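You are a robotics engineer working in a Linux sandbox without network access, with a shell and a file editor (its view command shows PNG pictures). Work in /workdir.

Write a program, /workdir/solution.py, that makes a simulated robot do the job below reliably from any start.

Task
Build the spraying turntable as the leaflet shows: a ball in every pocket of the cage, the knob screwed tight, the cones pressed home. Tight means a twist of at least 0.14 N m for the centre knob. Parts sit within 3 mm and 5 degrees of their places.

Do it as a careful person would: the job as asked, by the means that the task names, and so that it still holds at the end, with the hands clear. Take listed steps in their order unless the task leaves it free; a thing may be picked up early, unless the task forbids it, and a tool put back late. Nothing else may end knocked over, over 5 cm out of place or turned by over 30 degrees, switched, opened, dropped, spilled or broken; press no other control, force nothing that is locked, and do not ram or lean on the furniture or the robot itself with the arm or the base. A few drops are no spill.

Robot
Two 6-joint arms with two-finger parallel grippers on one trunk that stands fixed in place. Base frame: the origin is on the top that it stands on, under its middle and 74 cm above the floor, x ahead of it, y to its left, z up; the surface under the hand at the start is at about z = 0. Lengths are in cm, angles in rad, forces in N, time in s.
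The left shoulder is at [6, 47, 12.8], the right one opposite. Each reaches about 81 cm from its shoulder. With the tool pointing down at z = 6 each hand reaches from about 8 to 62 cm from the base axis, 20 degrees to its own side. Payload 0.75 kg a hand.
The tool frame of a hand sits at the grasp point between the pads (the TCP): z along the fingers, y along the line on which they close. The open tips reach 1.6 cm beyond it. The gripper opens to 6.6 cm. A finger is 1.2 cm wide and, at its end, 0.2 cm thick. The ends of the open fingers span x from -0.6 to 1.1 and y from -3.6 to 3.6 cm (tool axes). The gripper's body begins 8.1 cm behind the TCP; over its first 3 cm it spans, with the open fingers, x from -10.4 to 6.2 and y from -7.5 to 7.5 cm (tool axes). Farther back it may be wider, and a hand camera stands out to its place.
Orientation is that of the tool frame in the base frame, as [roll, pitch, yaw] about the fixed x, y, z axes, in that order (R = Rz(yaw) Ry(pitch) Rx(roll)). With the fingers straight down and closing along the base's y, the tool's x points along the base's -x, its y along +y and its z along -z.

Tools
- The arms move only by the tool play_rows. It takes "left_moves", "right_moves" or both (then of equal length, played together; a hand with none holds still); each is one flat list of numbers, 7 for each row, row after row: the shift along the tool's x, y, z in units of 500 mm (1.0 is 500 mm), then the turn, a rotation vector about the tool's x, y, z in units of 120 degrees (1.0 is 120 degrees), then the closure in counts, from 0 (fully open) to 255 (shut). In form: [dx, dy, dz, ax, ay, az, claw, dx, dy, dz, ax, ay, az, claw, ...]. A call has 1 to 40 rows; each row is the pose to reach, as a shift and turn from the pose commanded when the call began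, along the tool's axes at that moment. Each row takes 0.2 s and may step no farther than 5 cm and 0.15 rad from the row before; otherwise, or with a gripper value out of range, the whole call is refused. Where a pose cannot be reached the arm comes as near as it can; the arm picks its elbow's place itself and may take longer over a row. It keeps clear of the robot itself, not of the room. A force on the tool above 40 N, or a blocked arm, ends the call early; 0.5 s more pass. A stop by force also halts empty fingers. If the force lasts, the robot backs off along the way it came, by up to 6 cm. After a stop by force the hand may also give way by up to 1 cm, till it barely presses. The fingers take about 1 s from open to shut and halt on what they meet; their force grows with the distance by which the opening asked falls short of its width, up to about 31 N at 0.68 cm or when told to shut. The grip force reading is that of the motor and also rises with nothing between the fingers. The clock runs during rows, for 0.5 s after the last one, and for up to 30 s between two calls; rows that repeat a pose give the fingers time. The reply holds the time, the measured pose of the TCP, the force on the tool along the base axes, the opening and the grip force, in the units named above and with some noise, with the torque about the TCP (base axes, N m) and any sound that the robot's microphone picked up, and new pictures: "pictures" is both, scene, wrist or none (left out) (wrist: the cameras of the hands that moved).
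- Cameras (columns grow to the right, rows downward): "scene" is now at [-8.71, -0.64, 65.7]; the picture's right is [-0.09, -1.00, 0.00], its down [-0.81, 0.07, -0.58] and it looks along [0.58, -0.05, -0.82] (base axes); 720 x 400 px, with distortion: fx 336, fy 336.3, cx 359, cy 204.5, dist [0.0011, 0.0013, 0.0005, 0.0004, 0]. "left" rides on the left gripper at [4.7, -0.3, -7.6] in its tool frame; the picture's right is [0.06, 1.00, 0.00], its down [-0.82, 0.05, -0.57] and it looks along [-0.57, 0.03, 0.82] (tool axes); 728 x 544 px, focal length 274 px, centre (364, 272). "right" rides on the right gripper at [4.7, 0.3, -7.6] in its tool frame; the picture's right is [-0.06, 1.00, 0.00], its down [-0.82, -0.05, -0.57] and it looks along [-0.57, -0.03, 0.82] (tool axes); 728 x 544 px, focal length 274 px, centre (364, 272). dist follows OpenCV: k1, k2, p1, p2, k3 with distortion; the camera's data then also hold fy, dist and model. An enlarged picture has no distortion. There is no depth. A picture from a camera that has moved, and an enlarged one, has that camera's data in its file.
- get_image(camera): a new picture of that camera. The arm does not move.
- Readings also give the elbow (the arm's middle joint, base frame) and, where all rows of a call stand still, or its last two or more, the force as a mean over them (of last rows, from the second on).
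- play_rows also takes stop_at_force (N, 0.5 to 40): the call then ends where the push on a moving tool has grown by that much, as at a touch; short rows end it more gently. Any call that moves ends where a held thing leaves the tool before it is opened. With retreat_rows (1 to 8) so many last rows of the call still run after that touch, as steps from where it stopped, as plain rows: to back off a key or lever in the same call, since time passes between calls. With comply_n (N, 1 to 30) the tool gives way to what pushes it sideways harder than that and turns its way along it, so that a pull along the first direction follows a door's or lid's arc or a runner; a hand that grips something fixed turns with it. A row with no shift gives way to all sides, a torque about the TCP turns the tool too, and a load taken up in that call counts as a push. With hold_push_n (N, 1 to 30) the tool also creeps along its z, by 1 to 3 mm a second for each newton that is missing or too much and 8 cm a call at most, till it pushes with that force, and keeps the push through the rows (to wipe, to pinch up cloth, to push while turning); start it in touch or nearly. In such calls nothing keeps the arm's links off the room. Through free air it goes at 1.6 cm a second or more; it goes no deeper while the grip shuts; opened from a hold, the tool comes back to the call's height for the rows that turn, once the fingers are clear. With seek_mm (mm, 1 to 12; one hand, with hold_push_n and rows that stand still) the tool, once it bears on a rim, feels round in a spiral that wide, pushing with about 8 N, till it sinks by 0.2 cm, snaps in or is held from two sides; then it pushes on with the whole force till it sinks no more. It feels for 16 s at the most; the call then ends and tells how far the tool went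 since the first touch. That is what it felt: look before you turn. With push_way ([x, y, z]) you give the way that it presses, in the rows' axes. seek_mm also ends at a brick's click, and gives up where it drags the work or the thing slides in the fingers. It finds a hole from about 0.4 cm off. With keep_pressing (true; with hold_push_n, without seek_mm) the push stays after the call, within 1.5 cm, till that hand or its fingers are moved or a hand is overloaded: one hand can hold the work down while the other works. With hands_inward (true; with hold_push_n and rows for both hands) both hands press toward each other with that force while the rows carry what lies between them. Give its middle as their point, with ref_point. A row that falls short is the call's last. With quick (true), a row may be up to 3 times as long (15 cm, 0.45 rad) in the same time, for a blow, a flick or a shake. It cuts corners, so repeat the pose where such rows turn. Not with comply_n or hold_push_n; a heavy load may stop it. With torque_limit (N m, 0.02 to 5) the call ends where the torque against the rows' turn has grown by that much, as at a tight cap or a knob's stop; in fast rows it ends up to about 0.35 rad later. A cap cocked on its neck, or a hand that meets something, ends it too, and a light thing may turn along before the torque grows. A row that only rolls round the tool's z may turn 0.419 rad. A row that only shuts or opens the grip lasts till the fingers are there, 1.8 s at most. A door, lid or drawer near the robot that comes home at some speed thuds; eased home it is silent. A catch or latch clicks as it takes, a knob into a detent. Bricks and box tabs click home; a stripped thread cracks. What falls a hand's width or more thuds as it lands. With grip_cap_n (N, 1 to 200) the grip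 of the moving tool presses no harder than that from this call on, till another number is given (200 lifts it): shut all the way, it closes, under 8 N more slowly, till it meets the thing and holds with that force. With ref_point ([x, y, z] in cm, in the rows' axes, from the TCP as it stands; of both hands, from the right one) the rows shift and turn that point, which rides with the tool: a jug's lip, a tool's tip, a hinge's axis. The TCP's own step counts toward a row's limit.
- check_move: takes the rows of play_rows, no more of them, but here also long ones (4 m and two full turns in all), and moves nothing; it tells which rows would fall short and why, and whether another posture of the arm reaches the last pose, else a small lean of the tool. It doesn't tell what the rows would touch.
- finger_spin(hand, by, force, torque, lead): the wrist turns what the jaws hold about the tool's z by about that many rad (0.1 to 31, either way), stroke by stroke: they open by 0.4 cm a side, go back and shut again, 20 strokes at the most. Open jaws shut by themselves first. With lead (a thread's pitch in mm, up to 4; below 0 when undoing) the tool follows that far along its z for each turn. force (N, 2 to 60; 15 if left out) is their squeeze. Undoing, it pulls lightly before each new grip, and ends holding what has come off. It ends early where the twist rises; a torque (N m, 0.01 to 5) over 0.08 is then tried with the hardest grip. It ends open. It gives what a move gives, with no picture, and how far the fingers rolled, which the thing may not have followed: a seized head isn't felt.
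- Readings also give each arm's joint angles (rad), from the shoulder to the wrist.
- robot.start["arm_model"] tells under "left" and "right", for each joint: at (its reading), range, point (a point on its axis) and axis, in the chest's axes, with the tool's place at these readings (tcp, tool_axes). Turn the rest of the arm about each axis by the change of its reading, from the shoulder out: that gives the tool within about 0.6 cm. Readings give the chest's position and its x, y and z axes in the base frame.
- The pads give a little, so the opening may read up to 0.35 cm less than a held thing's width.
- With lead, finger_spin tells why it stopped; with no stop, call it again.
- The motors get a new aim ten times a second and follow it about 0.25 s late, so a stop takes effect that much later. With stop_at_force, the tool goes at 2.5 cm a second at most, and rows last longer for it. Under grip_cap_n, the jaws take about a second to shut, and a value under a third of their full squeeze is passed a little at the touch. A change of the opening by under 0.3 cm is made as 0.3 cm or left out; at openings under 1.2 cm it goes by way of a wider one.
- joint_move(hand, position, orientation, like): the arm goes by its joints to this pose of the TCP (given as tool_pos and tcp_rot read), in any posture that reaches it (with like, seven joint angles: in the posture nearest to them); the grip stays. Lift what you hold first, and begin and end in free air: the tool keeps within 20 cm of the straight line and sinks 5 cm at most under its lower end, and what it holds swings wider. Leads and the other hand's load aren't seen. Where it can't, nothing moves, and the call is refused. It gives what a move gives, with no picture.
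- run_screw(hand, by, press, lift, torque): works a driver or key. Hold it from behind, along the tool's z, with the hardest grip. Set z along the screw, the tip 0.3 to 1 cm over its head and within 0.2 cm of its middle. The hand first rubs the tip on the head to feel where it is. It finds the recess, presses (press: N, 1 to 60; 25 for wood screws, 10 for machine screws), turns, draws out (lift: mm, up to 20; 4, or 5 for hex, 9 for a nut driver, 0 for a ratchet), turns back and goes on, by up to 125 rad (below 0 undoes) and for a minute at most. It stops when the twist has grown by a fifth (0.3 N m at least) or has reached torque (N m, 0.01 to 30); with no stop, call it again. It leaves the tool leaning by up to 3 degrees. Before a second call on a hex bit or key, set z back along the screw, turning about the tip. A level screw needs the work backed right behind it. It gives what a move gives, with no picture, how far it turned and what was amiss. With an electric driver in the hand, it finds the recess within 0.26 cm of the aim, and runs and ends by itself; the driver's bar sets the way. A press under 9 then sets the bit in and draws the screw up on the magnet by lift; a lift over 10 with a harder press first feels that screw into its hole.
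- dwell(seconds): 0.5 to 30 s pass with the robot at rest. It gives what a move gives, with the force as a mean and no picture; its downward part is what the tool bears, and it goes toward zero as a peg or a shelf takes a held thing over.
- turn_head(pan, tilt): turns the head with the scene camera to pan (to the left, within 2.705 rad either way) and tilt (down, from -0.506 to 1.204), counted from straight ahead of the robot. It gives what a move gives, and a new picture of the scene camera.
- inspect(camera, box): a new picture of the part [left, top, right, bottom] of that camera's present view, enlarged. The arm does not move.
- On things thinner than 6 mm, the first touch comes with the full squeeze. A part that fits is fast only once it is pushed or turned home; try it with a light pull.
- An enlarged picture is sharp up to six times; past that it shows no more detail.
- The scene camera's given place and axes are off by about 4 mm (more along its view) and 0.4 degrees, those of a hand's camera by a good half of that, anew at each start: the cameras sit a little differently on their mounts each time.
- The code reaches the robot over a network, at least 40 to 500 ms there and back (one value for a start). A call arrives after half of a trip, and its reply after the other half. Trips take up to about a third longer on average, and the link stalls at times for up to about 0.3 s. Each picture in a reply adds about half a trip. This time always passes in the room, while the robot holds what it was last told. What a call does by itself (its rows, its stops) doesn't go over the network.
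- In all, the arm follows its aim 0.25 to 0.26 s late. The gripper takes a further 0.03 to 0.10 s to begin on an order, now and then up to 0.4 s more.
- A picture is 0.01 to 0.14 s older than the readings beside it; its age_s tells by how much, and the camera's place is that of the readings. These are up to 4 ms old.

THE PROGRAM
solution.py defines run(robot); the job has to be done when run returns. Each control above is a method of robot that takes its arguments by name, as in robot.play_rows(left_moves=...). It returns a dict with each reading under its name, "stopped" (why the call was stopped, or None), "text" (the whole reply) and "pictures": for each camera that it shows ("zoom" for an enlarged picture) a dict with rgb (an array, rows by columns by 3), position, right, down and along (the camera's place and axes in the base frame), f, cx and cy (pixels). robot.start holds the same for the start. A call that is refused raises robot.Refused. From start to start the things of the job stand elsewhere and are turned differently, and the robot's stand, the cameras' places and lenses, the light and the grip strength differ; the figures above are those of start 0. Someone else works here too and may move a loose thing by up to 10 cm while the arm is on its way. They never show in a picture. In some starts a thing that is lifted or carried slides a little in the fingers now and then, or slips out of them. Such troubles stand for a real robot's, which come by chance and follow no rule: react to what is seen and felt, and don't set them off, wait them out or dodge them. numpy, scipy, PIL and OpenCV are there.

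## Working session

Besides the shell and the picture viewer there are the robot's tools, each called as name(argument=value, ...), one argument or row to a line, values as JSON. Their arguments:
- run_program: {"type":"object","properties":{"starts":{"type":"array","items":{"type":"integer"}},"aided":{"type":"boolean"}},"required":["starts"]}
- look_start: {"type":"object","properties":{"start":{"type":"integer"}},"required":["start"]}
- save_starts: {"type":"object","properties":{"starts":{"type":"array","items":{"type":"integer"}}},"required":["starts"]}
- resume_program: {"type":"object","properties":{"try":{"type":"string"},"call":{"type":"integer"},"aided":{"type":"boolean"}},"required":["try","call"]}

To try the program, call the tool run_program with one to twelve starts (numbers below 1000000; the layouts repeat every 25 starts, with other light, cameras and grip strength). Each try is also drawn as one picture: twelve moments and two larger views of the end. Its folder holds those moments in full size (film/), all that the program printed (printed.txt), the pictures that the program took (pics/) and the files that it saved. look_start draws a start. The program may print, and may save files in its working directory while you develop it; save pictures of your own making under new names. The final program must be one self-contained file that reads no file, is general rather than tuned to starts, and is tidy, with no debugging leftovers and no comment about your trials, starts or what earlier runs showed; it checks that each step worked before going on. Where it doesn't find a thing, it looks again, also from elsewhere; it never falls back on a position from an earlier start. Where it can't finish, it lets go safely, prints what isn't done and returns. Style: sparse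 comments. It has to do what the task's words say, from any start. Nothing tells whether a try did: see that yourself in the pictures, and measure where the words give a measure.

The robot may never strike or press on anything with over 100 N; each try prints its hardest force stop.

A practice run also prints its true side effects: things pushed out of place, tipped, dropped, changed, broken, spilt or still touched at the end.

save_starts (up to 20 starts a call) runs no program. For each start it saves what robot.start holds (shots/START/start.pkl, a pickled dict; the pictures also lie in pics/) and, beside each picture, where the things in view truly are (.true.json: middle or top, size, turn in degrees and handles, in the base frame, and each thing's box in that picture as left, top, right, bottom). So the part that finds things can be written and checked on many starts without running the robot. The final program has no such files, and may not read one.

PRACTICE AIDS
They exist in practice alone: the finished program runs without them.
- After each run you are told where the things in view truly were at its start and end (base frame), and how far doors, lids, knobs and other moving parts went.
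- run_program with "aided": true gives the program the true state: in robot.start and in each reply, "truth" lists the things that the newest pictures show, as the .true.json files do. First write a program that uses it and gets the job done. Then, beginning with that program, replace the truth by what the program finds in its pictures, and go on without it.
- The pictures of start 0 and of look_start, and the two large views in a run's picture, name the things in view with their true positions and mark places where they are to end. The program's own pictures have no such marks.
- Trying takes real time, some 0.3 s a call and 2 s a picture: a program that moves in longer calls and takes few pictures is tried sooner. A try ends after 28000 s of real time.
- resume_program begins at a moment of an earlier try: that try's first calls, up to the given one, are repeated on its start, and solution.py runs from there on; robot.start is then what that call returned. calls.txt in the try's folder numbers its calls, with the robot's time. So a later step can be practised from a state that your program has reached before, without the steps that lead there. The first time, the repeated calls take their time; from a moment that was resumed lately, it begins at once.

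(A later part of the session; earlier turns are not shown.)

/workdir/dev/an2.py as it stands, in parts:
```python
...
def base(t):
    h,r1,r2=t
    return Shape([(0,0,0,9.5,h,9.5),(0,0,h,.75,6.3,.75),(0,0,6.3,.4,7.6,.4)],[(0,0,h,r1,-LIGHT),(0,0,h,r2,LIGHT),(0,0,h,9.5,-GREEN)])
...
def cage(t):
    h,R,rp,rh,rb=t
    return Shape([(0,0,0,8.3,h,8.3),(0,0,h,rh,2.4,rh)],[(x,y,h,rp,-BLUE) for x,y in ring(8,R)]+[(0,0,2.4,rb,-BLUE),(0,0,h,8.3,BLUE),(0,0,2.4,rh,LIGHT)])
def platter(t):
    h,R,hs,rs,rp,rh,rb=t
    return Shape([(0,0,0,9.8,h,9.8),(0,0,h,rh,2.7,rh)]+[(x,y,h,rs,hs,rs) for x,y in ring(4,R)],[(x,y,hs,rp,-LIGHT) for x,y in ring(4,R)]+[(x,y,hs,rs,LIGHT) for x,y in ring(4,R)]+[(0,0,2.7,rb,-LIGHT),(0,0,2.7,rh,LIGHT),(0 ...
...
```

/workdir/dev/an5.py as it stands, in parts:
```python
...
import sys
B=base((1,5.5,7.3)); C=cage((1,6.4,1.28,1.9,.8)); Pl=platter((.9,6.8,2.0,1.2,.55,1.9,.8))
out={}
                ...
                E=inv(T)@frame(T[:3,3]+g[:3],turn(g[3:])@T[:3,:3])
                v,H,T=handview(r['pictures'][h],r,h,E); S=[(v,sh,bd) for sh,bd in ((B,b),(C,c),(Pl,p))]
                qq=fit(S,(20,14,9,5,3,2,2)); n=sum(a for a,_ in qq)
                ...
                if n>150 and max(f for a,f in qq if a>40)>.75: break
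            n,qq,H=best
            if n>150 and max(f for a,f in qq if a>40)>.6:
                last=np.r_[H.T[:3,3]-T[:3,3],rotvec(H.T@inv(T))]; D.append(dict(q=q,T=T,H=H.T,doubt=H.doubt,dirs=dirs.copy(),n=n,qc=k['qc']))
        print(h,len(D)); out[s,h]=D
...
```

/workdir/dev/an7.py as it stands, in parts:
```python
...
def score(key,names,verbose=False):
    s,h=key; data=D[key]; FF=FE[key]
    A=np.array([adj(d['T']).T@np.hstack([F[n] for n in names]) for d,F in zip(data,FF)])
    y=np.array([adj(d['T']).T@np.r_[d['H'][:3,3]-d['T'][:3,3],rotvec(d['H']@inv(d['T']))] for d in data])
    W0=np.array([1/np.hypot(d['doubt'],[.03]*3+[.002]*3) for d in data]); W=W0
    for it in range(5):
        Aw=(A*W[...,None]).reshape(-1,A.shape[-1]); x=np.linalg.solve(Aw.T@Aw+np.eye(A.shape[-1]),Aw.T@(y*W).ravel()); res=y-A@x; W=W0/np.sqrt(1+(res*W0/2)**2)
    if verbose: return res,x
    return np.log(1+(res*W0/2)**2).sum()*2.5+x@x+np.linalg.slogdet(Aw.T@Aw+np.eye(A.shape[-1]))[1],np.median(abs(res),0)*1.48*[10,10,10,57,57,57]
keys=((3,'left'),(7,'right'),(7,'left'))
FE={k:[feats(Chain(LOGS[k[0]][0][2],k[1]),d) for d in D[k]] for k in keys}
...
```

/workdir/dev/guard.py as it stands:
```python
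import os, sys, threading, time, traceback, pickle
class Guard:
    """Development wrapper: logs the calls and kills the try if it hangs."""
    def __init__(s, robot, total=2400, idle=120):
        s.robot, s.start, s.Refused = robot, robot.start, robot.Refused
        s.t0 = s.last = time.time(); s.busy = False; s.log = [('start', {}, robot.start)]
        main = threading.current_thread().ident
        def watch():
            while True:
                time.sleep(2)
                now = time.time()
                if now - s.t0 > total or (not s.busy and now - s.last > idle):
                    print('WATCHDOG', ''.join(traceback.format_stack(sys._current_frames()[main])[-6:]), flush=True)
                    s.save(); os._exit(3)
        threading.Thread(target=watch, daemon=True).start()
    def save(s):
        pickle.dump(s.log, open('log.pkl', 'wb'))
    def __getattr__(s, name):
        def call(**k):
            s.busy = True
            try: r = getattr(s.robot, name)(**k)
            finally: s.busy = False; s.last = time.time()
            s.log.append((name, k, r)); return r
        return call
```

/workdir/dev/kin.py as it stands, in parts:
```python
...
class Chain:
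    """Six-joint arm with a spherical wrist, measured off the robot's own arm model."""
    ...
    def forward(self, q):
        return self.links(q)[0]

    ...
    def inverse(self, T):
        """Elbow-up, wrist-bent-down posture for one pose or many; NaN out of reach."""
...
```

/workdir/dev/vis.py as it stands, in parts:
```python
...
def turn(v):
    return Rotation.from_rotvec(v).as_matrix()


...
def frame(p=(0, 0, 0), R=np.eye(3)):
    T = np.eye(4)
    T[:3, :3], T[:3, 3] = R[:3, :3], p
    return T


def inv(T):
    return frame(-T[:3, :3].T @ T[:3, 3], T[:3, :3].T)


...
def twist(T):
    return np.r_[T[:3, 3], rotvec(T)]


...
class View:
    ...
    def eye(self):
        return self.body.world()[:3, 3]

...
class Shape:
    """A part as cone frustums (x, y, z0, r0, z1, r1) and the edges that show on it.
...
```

View /workdir/dev/m1.png

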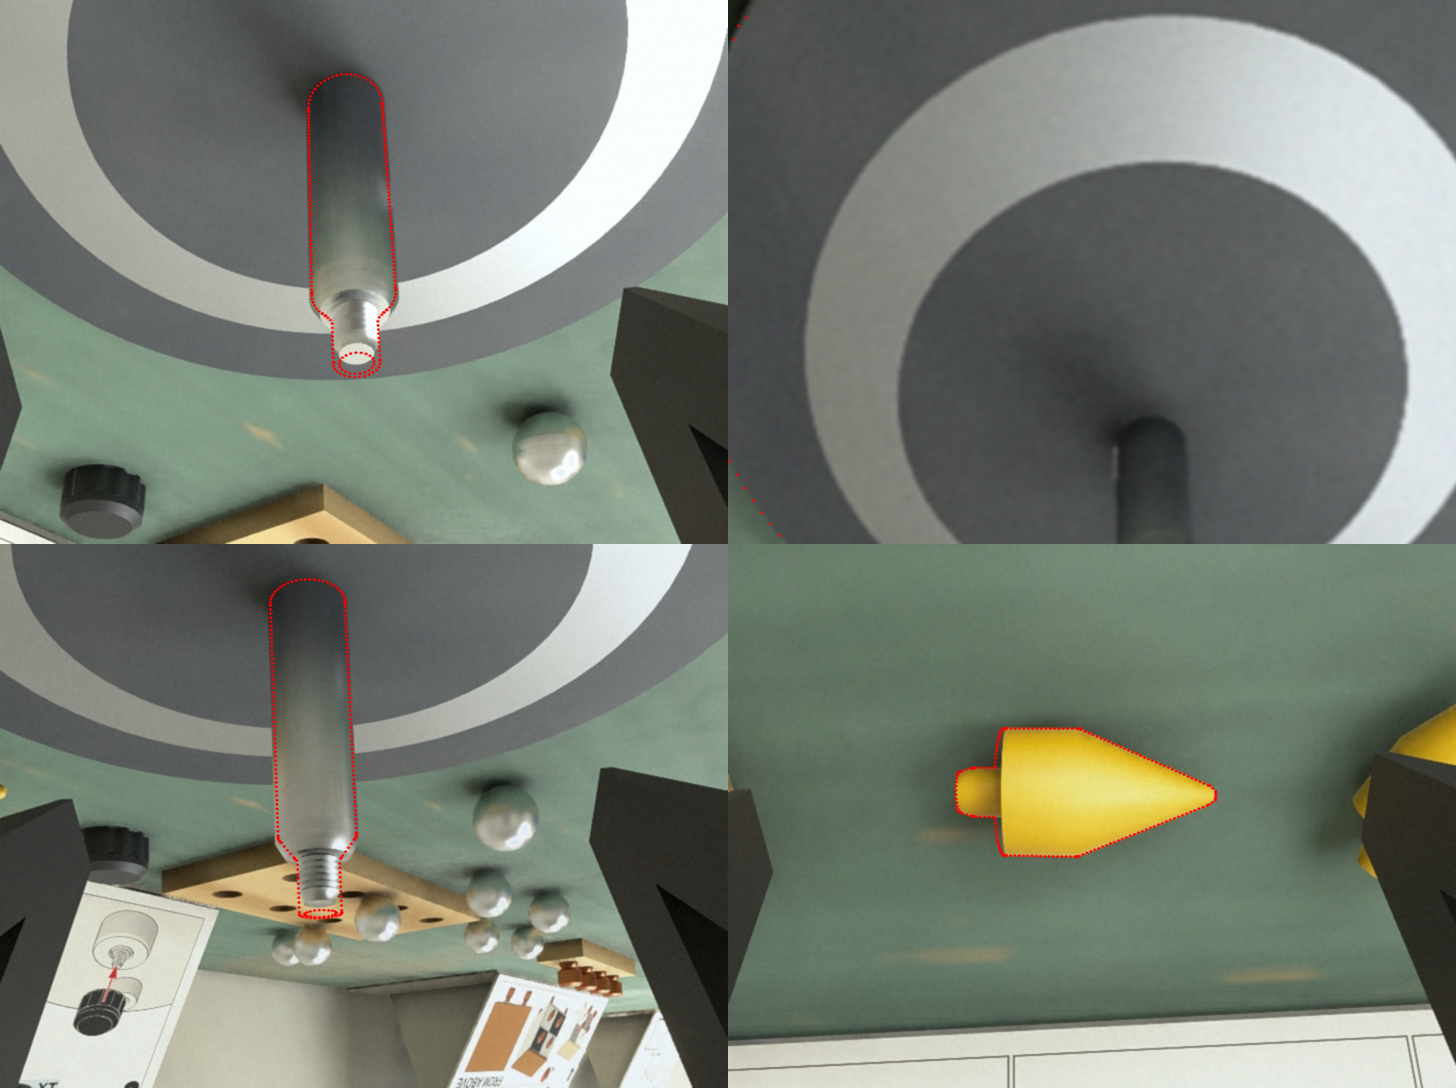

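```bash
cd /workdir/dev && cat > shapes.py <<'E'
from vis import *
LIGHT, BLUE = np.ones(3) / 3, np.array([-0.7, 0, 0.7])
YELLOW, GREEN = np.array([0.4, 0.3, -0.7]), np.array([-1.2, 2.4, -1.2])
def ring(n, r):
    a = np.arange(n) * 2 * np.pi / n
    return r * np.c_[np.cos(a), np.sin(a)]
POCKETS, SOCKETS = ring(8, 6.4), ring(4, 6.8)
BASE = Shape([(0, 0, 0, 9.5, 1.4, 9.5), (0, 0, 1.4, 0.75, 6.7, 0.75), (0, 0, 6.7, 0.4, 7.6, 0.4)],
             [(0, 0, 1.4, 5.49, -LIGHT), (0, 0, 1.4, 7.31, LIGHT)], -GREEN, 1)
CAGE = Shape([(0, 0, 0, 8.3, 0.9, 8.3), (0, 0, 0.9, 1.9, 2.4, 1.9)],
             [(x, y, 0.9, 1.27, -BLUE) for x, y in POCKETS] + [(0, 0, 2.4, 0.82, -LIGHT)], BLUE, 1)
PLATTER = Shape([(0, 0, 0, 9.8, 0.9, 9.8), (0, 0, 0.9, 1.9, 2.7, 1.9)] + [(x, y, 0.9, 1.2, 2.0, 1.2) for x, y in SOCKETS],
                [(x, y, 2.0, r, cue) for x, y in SOCKETS for r, cue in ((0.535, -LIGHT), (1.19, LIGHT))]
                + [(0, 0, 2.7, 0.8, -LIGHT), (0, 0, 2.7, 1.91, LIGHT), (0, 0, 0.9, 9.8, LIGHT)])
E
python3 - <<'E'
s=open('an5.py').read()
s=s.replace("B=base((1,5.5,7.3)); C=cage((1,6.4,1.28,1.9,.8)); Pl=platter((.9,6.8,2.0,1.2,.55,1.9,.8))","from shapes import BASE as B, CAGE as C, PLATTER as Pl")
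s=s.replace("((B,b),(C,c),(Pl,p))]","((B,b),(C,c),(Pl,p)) if np.linalg.norm(bd.T[:3,3]-T[:3,3])<27]\n                if not S: break")
s=s.replace("            n,qq,H=best","            if best is None: continue\n            n,qq,H=best").replace("doubt=H.doubt,","doubt=H.doubt,cov=H.cov,")
open('an5.py','w').write(s)
s=open('an7.py').read()
a=s.index("    W0=np.array"); b=s.index("keys=((3")
s=s[:a]+"""    Li=np.array([np.linalg.cholesky(np.linalg.inv(d['cov']+np.diag([.02]*3+[.001]*3)**2)).T for d in data]); w=np.ones(len(data))
    for it in range(5):
        Aw=(Li@A*w[:,None,None]).reshape(-1,A.shape[-1]); yw=(np.einsum('nij,nj->ni',Li,y)*w[:,None]).ravel(); x=np.linalg.solve(Aw.T@Aw+np.eye(A.shape[-1]),Aw.T@yw); res=y-A@x
        m=(np.einsum('nij,nj->ni',Li,res)**2).sum(1); w=1/np.sqrt(1+m/15)
    if verbose: return res,x
    return np.log(1+m/15).sum()*15+x@x+np.linalg.slogdet(Aw.T@Aw+np.eye(A.shape[-1]))[1],np.median(abs(res),0)*1.48*[10,10,10,57,57,57]
"""+s[b:]
s=s.replace("[:24]","[:0]")
open('an7.py','w').write(s)
E
timeout 550 python3 an5.py; timeout 300 python3 an7.py
```

```text
3 [(450, 0.907258064516129), (471, 0.9711340206185567), (361, 0.8534278959810875)] [ 0.196  0.077 -0.819  0.207  0.156 -0.04 ] [array([-0.001, -0.003,  0.   ,  0.   ,  0.   ,  0.   ]), array([ 0.035,  0.014,  0.   ,  0.   ,  0.   , -0.   ]), array([ 0.023, -0.021,  0.   ,  0.   ,  0.   ,  0.004])]
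right 19
left 60
7 [(442, 0.8911290322580645), (441, 0.882), (367, 0.8800959232613909)] [0.255 0.056 0.158 0.197 0.315 0.156] [array([0.011, 0.003, 0.   , 0.   , 0.   , 0.   ]), array([ 0.022,  0.016,  0.   ,  0.   ,  0.   , -0.002]), array([ 0.024, -0.016,  0.   ,  0.   ,  0.   , -0.001])]
right 59
left 59
11 [(441, 0.8891129032258065), (426, 0.8783505154639175), (352, 0.8481927710843373)] [-0.086 -0.133 -0.044  0.244 -0.161  0.104] [array([ 0.004, -0.01 ,  0.   ,  0.   ,  0.   ,  0.   ]), array([ 0.037, -0.049,  0.   ,  0.   ,  0.   , -0.003]), array([-0.011, -0.029,  0.   ,  0.   ,  0.   ,  0.005])]
right 20
left 0
[('base', 1309), ('l2', 2013), ('l3', 2060), ('l1', 2067)] [array([0.6 , 0.5 , 0.27, 0.17, 0.13, 0.51]), array([0.42, 0.46, 0.32, 0.13, 0.13, 0.66]), array([1.1 , 1.02, 0.37, 0.25, 0.23, 1.93])]
[('l4', 1318), ('play', 1326), ('l3', 1331), ('l1', 1332)] [array([0.63, 0.5 , 0.24, 0.18, 0.11, 0.51]), array([0.43, 0.45, 0.35, 0.14, 0.13, 0.66]), array([1.13, 0.96, 0.3 , 0.25, 0.25, 1.93])]
[('play', 1345), ('l5', 1346), ('mountrot', 1346), ('dirs', 1351)] [array([0.64, 0.48, 0.24, 0.16, 0.11, 0.51]), array([0.44, 0.44, 0.32, 0.13, 0.12, 0.69]), array([1.04, 0.99, 0.32, 0.29, 0.28, 1.93])]
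[('mountrot', 1373), ('l5', 1374), ('dirs', 1381), ('l1', 1383)] [array([0.64, 0.48, 0.24, 0.16, 0.11, 0.51]), array([0.43, 0.44, 0.32, 0.13, 0.12, 0.69]), array([1.04, 0.99, 0.32, 0.29, 0.28, 1.93])]
[('l5', 1402), ('dirs', 1409), ('l1', 1411), ('l3', 1414)] [array([0.63, 0.48, 0.24, 0.16, 0.11, 0.51]), array([0.43, 0.43, 0.31, 0.12, 0.13, 0.66]), array([1.11, 0.92, 0.31, 0.26, 0.26, 1.95])]
[('dirs', 1438), ('l1', 1438), ('l3', 1441), ('sag', 1447)] [array([0.6 , 0.5 , 0.22, 0.17, 0.12, 0.52]), array([0.41, 0.53, 0.21, 0.13, 0.12, 0.64]), array([1.09, 0.79, 0.33, 0.26, 0.24, 1.97])]
```

```bash
cd /workdir && cat > solution.py <<'E'
import sys; sys.path.insert(0,'/workdir/dev')
from kin import *
from guard import Guard
import pickle
DOWN=np.diag([-1.,1,-1])
def run(robot):
    robot=Guard(robot,total=500,idle=30)
    h='right'; c=Chain(robot.start,h); out=[]
    st={}
    def go(q,n=1,hold=0,claw=0,**k):
        T0=c.forward(st['q']); rows=[]
        for T in list(c.forward(np.linspace(st['q'],q,n+1))[1:])+[c.forward(q)]*hold:
            t=twist(inv(T0)@T); rows+=[*(t[:3]/50),*(t[3:]/np.radians(120)),claw]
        st['q']=q.copy(); r=robot.play_rows(right_moves=[float(x) for x in rows],**k)
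        out.append((q.copy(),c.inverse(frame(r['right_tool_pos'],Rotation.from_euler('xyz',r['right_tcp_rot']).as_matrix())),np.array(r['right_joint angles'])[[0,1,3,4,5,6]],r['right_ft_force'],r['right_moment']))
        return r
    try:
        robot.joint_move(hand='left',position=[36,47,32],orientation=[np.pi,0,np.pi])
        T=frame([30,-4,14],turn(Z)@DOWN); st['q']=q0=c.inverse(T)
        robot.joint_move(hand=h,position=T[:3,3].tolist(),orientation=Rotation.from_matrix(T[:3,:3]).as_euler('xyz').tolist())
        amp=np.array([.012,.03,.025,.012,.016,.012])
        tri=np.r_[np.arange(1,11),np.arange(9,-11,-1),np.arange(-9,1)]/10
        for t in tri: go(q0+amp*t)
        for t in tri: go(q0+amp*t*[1,0,0,1,1,1])
        for t in tri: go(q0+amp*t*[0,1,0,0,0,0])
        for t in tri[::2]: go(q0+amp*t,n=4,hold=2)
        go(q0)
        for k in range(4): go(q0,hold=10)
        for claw in (60,120,160,200,255,200,120,60,0):
            r=go(q0,claw=claw,pictures='wrist' if claw in (120,255) else 'none'); print(claw,r['right_width'],r['right_grasp_force'],r['clock'])
    finally:
        pickle.dump(out,open('steps.pkl','wb')); robot.save()
E
```

```text
(no output)
```

run_program(
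  starts=[8],
  aided=true,
)

```text
start 8: the program ran to its end; ended at 182 s after 156 calls; force stops 0; side effects: none; picture: runs/008_start8/film.png
truly, at the start (base frame, cm): ball cage middle [28.5, 23.4, 1.2], turned -91.0 degrees; turntable platter middle [27.1, -29.0, 1.4], turned 142.0 degrees; steel ball middle [57.3, 41.4, 1.3], turned -18.0 degrees; steel ball middle [30.4, 39.5, 1.3], turned -41.0 degrees; steel ball middle [44.9, 5.9, 1.3], turned -158.0 degrees; steel ball middle [35.3, 41.8, 1.3], turned -170.0 degrees; steel ball middle [40.1, 12.1, 1.3], turned 32.0 degrees; steel ball middle [41.3, 21.5, 1.3], turned -70.0 degrees; steel ball middle [43.8, 39.3, 1.3], turned 12.0 degrees; steel ball middle [57.7, 33.8, 1.3], turned -124.0 degrees; centre knob middle [44.7, -15.1, 0.9], turned -60.0 degrees; paint cone middle [46.1, -5.7, 1.3], turned -76.0 degrees; paint cone middle [46.8, -28.7, 3.3], turned -99.0 degrees; paint cone middle [46.0, -33.6, 3.3], turned -99.0 degrees; paint cone middle [56.4, -36.1, 1.3], turned 15.0 degrees; turntable base middle [32.0, -1.0, 3.8], turned -90.0 degrees
truly, at the end (base frame, cm): ball cage middle [28.5, 23.4, 1.2], turned -91.0 degrees; turntable platter middle [27.1, -29.0, 1.4], turned 142.0 degrees; steel ball middle [57.3, 41.4, 1.3], turned -18.0 degrees; steel ball middle [30.4, 39.5, 1.3], turned -41.0 degrees; steel ball middle [44.9, 5.9, 1.3], turned -158.0 degrees; steel ball middle [35.3, 41.8, 1.3], turned -170.0 degrees; steel ball middle [40.1, 12.1, 1.3], turned 32.0 degrees; steel ball middle [41.3, 21.5, 1.3], turned -70.0 degrees; steel ball middle [43.8, 39.3, 1.3], turned 12.0 degrees; steel ball middle [57.7, 33.8, 1.3], turned -124.0 degrees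; centre knob middle [44.7, -15.1, 0.9], turned -60.0 degrees; paint cone middle [46.1, -5.7, 1.3], turned -76.0 degrees; paint cone middle [46.8, -28.7, 3.3], turned -99.0 degrees; paint cone middle [46.0, -33.6, 3.3], turned -99.0 degrees; turntable base middle [32.0, -1.0, 3.8], turned -90.0 degrees; copper knob middle [44.0, 53.3, 2.2], turned 90.0 degrees
60 5.01 0.1 172.2
120 3.5 0.1 173.4
160 2.49 0.0 174.7
200 1.4 0.0 175.8
255 0.0 25.5 177.0
200 1.4 0.0 178.3
120 3.5 0.0 179.6
60 5.01 0.1 180.9
0 6.61 0.1 182.0
```

```bash
cd /workdir; python3 - <<'E'
import pickle,numpy as np,cv2,glob
o=pickle.load(open(sorted(glob.glob('runs/*start8/steps.pkl'))[-1],'rb'))
qc=np.array([a[0] for a in o]);q=np.array([a[1] for a in o]);qr=np.array([a[2] for a in o])
im=np.full((6*170,1450,3),255,np.uint8)
for j in range(6):
    s=[5,2,2.4,5,3.5,5][j]*1000; y0=j*170+85; m=np.median(q[:,j]-qc[:,j])
    for arr,col in ((qc[:,j]-qc[-1,j],(0,0,0)),(q[:,j]-qc[-1,j]-m,(0,0,255)),(qr[:,j]-qc[-1,j]-m,(255,150,0))):
        P=np.c_[np.arange(len(arr))*9+20,y0-arr*s].astype(np.int32); cv2.polylines(im,[P],False,col,1,cv2.LINE_AA)
        if col[2]: [cv2.circle(im,tuple(int(x) for x in p),2,col,-1) for p in P]
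    cv2.putText(im,f'j{j} mean {m*1000:.1f} amp {[12,30,25,12,16,12][j]}',(5,y0+70),0,.5,(0,0,0))
cv2.imwrite('dev/m1.png',im)
E
```

```text
(no output)
```

View /workdir/dev/m1.png

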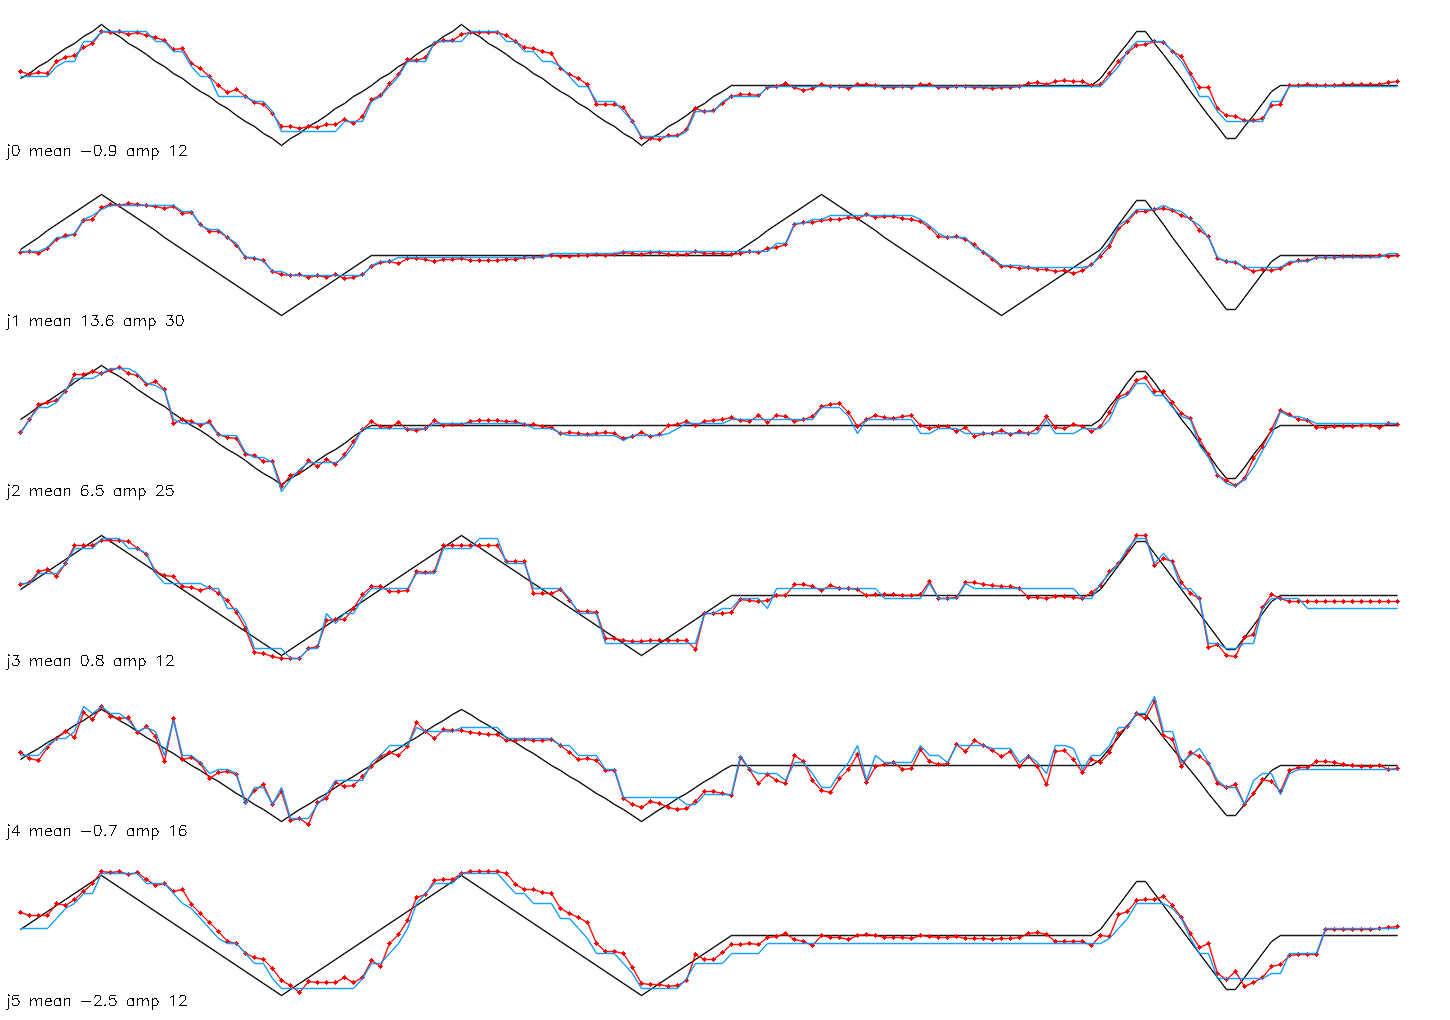

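```bash
cd /workdir; ls; ls dev runs; cat dev/vis.py
```

```text
dev
pics
runs
shots
solution.py
start0
dev:
__pycache__
an1.py
an2.py
an3.py
an4.py
an5.py
an6.py
an7.py
an8.py
an9.py
guard.py
kin.py
lib0.py
m1.png
m2.png
m3.png
m4.png
mont.py
poses.pkl
shapes.py
vis.py

runs:
003_start11
004_start11
005_start11
007_start11
007_start3
007_start7
008_start8
import cv2
import numpy as np
from scipy.spatial.transform import Rotation

X, Y, Z = np.eye(3)


def turn(v):
    return Rotation.from_rotvec(v).as_matrix()


def rotvec(R):
    return Rotation.from_matrix(R[:3, :3]).as_rotvec()


def frame(p=(0, 0, 0), R=np.eye(3)):
    T = np.eye(4)
    T[:3, :3], T[:3, 3] = R[:3, :3], p
    return T


def inv(T):
    return frame(-T[:3, :3].T @ T[:3, 3], T[:3, :3].T)


def apply(T, points):
    return np.asarray(points, float) @ T[:3, :3].T + T[:3, 3]


def unit(v):
    return v / (np.linalg.norm(v, axis=-1, keepdims=True) + 1e-12)


def twist(T):
    return np.r_[T[:3, 3], rotvec(T)]


class Body:
    """A pose to be estimated, with a prior spread (cm, rad) along its own axes."""

    def __init__(self, T, spread=(0,) * 6, parent=None):
        self.T, self.prior, self.parent = T.copy(), T.copy(), parent
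        self.spread = np.array(spread, float)

    def world(self):
        return self.T if self.parent is None else self.parent.world() @ self.T

    def chain(self):
        return [self] + (self.parent.chain() if self.parent else [])


class View:
    """A picture and the body that carries its camera."""

    def __init__(self, pic, carrier=None):
        rgb = np.ascontiguousarray(pic['rgb'])
        self.f, self.c = pic['f'], np.array([pic['cx'], pic['cy']], float)
        if 'dist' in pic:
            K = np.array([[self.f, 0, self.c[0]], [0, pic.get('fy', self.f), self.c[1]], [0, 0, 1]])
            square = K.copy()
            square[1, 1] = self.f
            rgb = cv2.undistort(rgb, K, np.array(pic['dist'], float), None, square)
        self.c -= 0.5
        self.rgb = cv2.GaussianBlur(rgb.astype(np.float32), (0, 0), 0.7)
        self.size = np.array(rgb.shape[1::-1])
        axes = Rotation.from_matrix(np.array([pic['right'], pic['down'], pic['along']]).T)
        self.body = Body(frame(pic['position'], axes.as_matrix()), parent=carrier)

    def project(self, points):
        q = apply(inv(self.body.world()), points)
        return q[..., :2] / np.maximum(q[..., 2:], 1e-3) * self.f + self.c

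    def eye(self):
        return self.body.world()[:3, 3]

    def ray(self, uv):
        d = (np.asarray(uv, float) - self.c) / self.f
        return unit(np.concatenate([d, np.ones_like(d[..., :1])], -1)) @ self.body.world()[:3, :3].T

    def on_level(self, uv, z):
        d = self.ray(uv)
        return self.eye() + d * (z - self.eye()[2]) / d[..., 2:]

    def inside(self, uv, margin=0):
        return ((uv >= margin) & (uv <= self.size - 1 - margin)).all(-1)

    def sample(self, uv):
        flat = uv.reshape(-1, uv.shape[-2], 2).astype(np.float32)
        out = cv2.remap(self.rgb, flat, None, cv2.INTER_LINEAR, borderMode=cv2.BORDER_REPLICATE)
        return out.reshape(uv.shape[:-1] + (3,))


class Shape:
    """A part as cone frustums (x, y, z0, r0, z1, r1) and the edges that show on it.

    rims: (x, y, z, r, cue) circles; outline: cue of the silhouette, or None.
    A cue weighs r, g, b so that the sum falls across the edge, going outward.
    """

    def __init__(self, solids, rims=(), outline=None, outlined=None):
        self.solids, self.rims, self.outline = np.array(solids, float), rims, outline
        self.outlined = self.solids[:outlined]

    def hides(self, eye, points, start=0.0):
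        x, y, z0, r0, z1, r1 = self.solids.T[:, :, None]
        d = eye - points
        dz = np.where(abs(d[:, 2]) < 1e-9, 1e-9, d[:, 2])
        a, b = (z0 - points[:, 2]) / dz, (z1 - points[:, 2]) / dz
        lo, hi = np.maximum(np.minimum(a, b), start), np.minimum(np.maximum(a, b), 1)
        slope = (r1 - r0) / (z1 - z0)
        px, py, r, dr = points[:, 0] - x, points[:, 1] - y, r0 + slope * (points[:, 2] - z0), slope * dz
        qa = d[:, 0] ** 2 + d[:, 1] ** 2 - dr ** 2
        qb = px * d[:, 0] + py * d[:, 1] - r * dr
        qc = px ** 2 + py ** 2 - r ** 2
        mid = np.clip(-qb / np.where(abs(qa) < 1e-9, 1e-9, qa), lo, np.maximum(lo, hi))
        least = np.min([(qa * t + 2 * qb) * t + qc for t in (lo, mid, hi)], 0)
        return ((hi > lo) & (least < 0)).any(0)

    def edges(self, eye, spacing):
        """Visible edge points, their tangents, outward directions and cues."""
        def ring(x, y, z, r):
            a = np.linspace(0, 2 * np.pi, int(np.clip(2 * np.pi * r / spacing, 12, 160)), False)
            out = np.c_[np.cos(a), np.sin(a), 0 * a]
            return [x, y, z] + r * out, np.cross(Z, out), out

        found = []
        for x, y, z, r, cue in self.rims:
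            P, T, N = ring(x, y, z, r)
            keep = ~self.hides(eye, P + 0.02 * Z)
            found.append((P[keep], T[keep], N[keep], np.tile(cue, (keep.sum(), 1))))
        if self.outline is not None:
            parts = []
            for x, y, z, r in {(s[0], s[1], *s[k:k + 2]) for s in self.outlined for k in (2, 4)}:
                parts.append(ring(x, y, z, r))
            for x, y, z0, r0, z1, r1 in self.outlined:
                e = eye - [x, y, z0]
                cos = (r0 + (r1 - r0) / (z1 - z0) * e[2]) / (np.hypot(*e[:2]) + 1e-9)
                for side in (-1, 1) if abs(cos) < 1 else ():
                    a = np.arctan2(e[1], e[0]) + side * np.arccos(cos)
                    out = np.array([np.cos(a), np.sin(a), 0])
                    A, B = [x, y, z0] + r0 * out, [x, y, z1] + r1 * out
                    n = max(1, int(np.linalg.norm(B - A) / spacing))
                    t = (np.arange(n)[:, None] + 0.5) / n
                    parts.append((A + t * (B - A), np.tile(unit(B - A), (n, 1)), np.tile(out, (n, 1))))
            P, T, N = (np.concatenate(a) for a in zip(*parts))
            across = unit(np.cross(T, eye - P))
            across *= np.sign((across * N).sum(1))[:, None]
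            keep = ~self.hides(eye, P + 0.01 * across, -9.0)
            found.append((P[keep], T[keep], across[keep], np.tile(self.outline, (keep.sum(), 1))))
        return [np.concatenate(a) for a in zip(*found)]


def trace(view, shape, body, reach, blockers=(), floor=4.0):
    """Find the picture's edges near the shape's: points, normals and offsets in pixels."""
    W = body.world()
    eye = view.eye()
    distance = np.linalg.norm(eye - W[:3, 3])
    P, T, N, cue = shape.edges(apply(inv(W), eye), 4 * distance / view.f)
    world = apply(W, P)
    uv = view.project(world)
    tangent = unit(view.project(apply(W, P + 0.01 * T)) - uv)
    normal = tangent[:, ::-1] * [1, -1]
    normal *= np.sign(((view.project(apply(W, P + 0.01 * N)) - uv) * normal).sum(1))[:, None]
    keep = view.inside(uv, 4)
    for other, at in blockers:
        back = inv(at.world())
        keep &= ~other.hides(apply(back, eye), apply(back, world))
    P, uv, tangent, normal, cue = (a[keep] for a in (P, uv, tangent, normal, cue))
    if not len(P):
        return P, uv, normal, np.zeros(0), 0
    s = np.arange(-reach - 1.5, reach + 1.6, 0.5)
    line = uv[:, None] + s[:, None] * normal[:, None]
    colour = sum(view.sample(line + k * tangent[:, None]) for k in (-1.2, 0, 1.2)) / 3
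    value = (colour * cue[:, None]).sum(2)
    fall = value[:, :-4] - value[:, 4:]
    a, b, c = fall[:, :-2], fall[:, 1:-1], fall[:, 2:]
    s = s[3:-3]
    score = np.where((b >= a) & (b > c) & (b > floor), np.sqrt(abs(b)), 0) * np.exp(-0.5 * (s / reach) ** 2)
    rows, best = np.arange(len(P)), score.argmax(1)
    a, b, c = a[rows, best], b[rows, best], c[rows, best]
    offset = s[best] + 0.25 * (a - c) / np.minimum(a - 2 * b + c, -1e-6)
    ok = score[rows, best] > 0
    return P[ok], (uv + offset[:, None] * normal)[ok], normal[ok], offset[ok], len(P)


def fit(sights, reaches=(10, 6, 3, 2, 2)):
    """Move all free bodies till the shapes lie on the edges of the pictures.

    A sight is (view, shape, body, blockers). Gives each one's count and share of edge points that agree.
    """
    bodies = []
    for view, _, body, *_ in sights:
        bodies += [b for b in body.chain() + view.body.chain() if b.spread.any() and b not in bodies]
    spread = np.concatenate([b.spread for b in bodies]) if bodies else np.zeros(0)
    for reach in reaches:
        traces = [trace(view, shape, body, reach, *rest) for view, shape, body, *rest in sights]
        for scale in (reach / 2, reach / 3, reach / 4):
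            away = np.concatenate([twist(inv(b.prior) @ b.T) for b in bodies]) / np.maximum(spread, 1e-9)
            H, g, quality = np.eye(len(spread)), -away * (spread > 0), []
            for (view, _, body, *_), (P, uv, normal, _, total) in zip(sights, traces):
                world, C = apply(body.world(), P), view.body.world()
                q = apply(inv(C), world)
                error = ((uv - view.project(world)) * normal).sum(1)
                grad = np.c_[normal, -(normal * q[:, :2]).sum(1) / q[:, 2]] * view.f / q[:, 2:] @ C[:3, :3].T
                J = np.zeros((len(P), len(spread)))
                for k, b in enumerate(bodies):
                    sign = (b in body.chain()) - (b in view.body.chain())
                    if sign:
                        B = b.world()
                        J[:, 6 * k:6 * k + 6] = sign * np.c_[grad @ B[:3, :3], np.cross(world - B[:3, 3], grad) @ B[:3, :3]]
                J *= spread
                w = 1 / (1 + (error / scale) ** 2) ** 2 / (2 * scale) ** 2
                H += J.T @ (J * w[:, None])
                g += J.T @ (w * error)
                good = int((abs(error) < 1).sum())
                quality.append((good, good / max(total, 1)))
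            step = np.linalg.solve(H, g) * spread
            for b, d in zip(bodies, step.reshape(-1, 6)):
                b.T = b.T @ frame(d[:3], turn(d[3:]))
    cov = np.linalg.inv(H) * np.outer(spread, spread)
    for k, b in enumerate(bodies):
        b.cov = cov[6 * k:6 * k + 6, 6 * k:6 * k + 6]
        b.doubt = np.sqrt(np.diag(b.cov))
    return quality


def draw(view, items, scale=1):
    im = np.clip(view.rgb, 0, 255).astype(np.uint8)[..., ::-1]
    im = cv2.resize(im, None, fx=scale, fy=scale, interpolation=cv2.INTER_CUBIC)
    for shape, body, *rest in items:
        W = body.world()
        P = shape.edges(apply(inv(W), view.eye()), 4 * np.linalg.norm(view.eye() - W[:3, 3]) / view.f)[0]
        for u in (view.project(apply(W, P)) + .5) * scale - .5:
            if abs(u).max() < 1e4: cv2.circle(im, tuple(int(x * 16) for x in u), 12, (0, 0, 255), -1, cv2.LINE_AA, 4)
    return im
```

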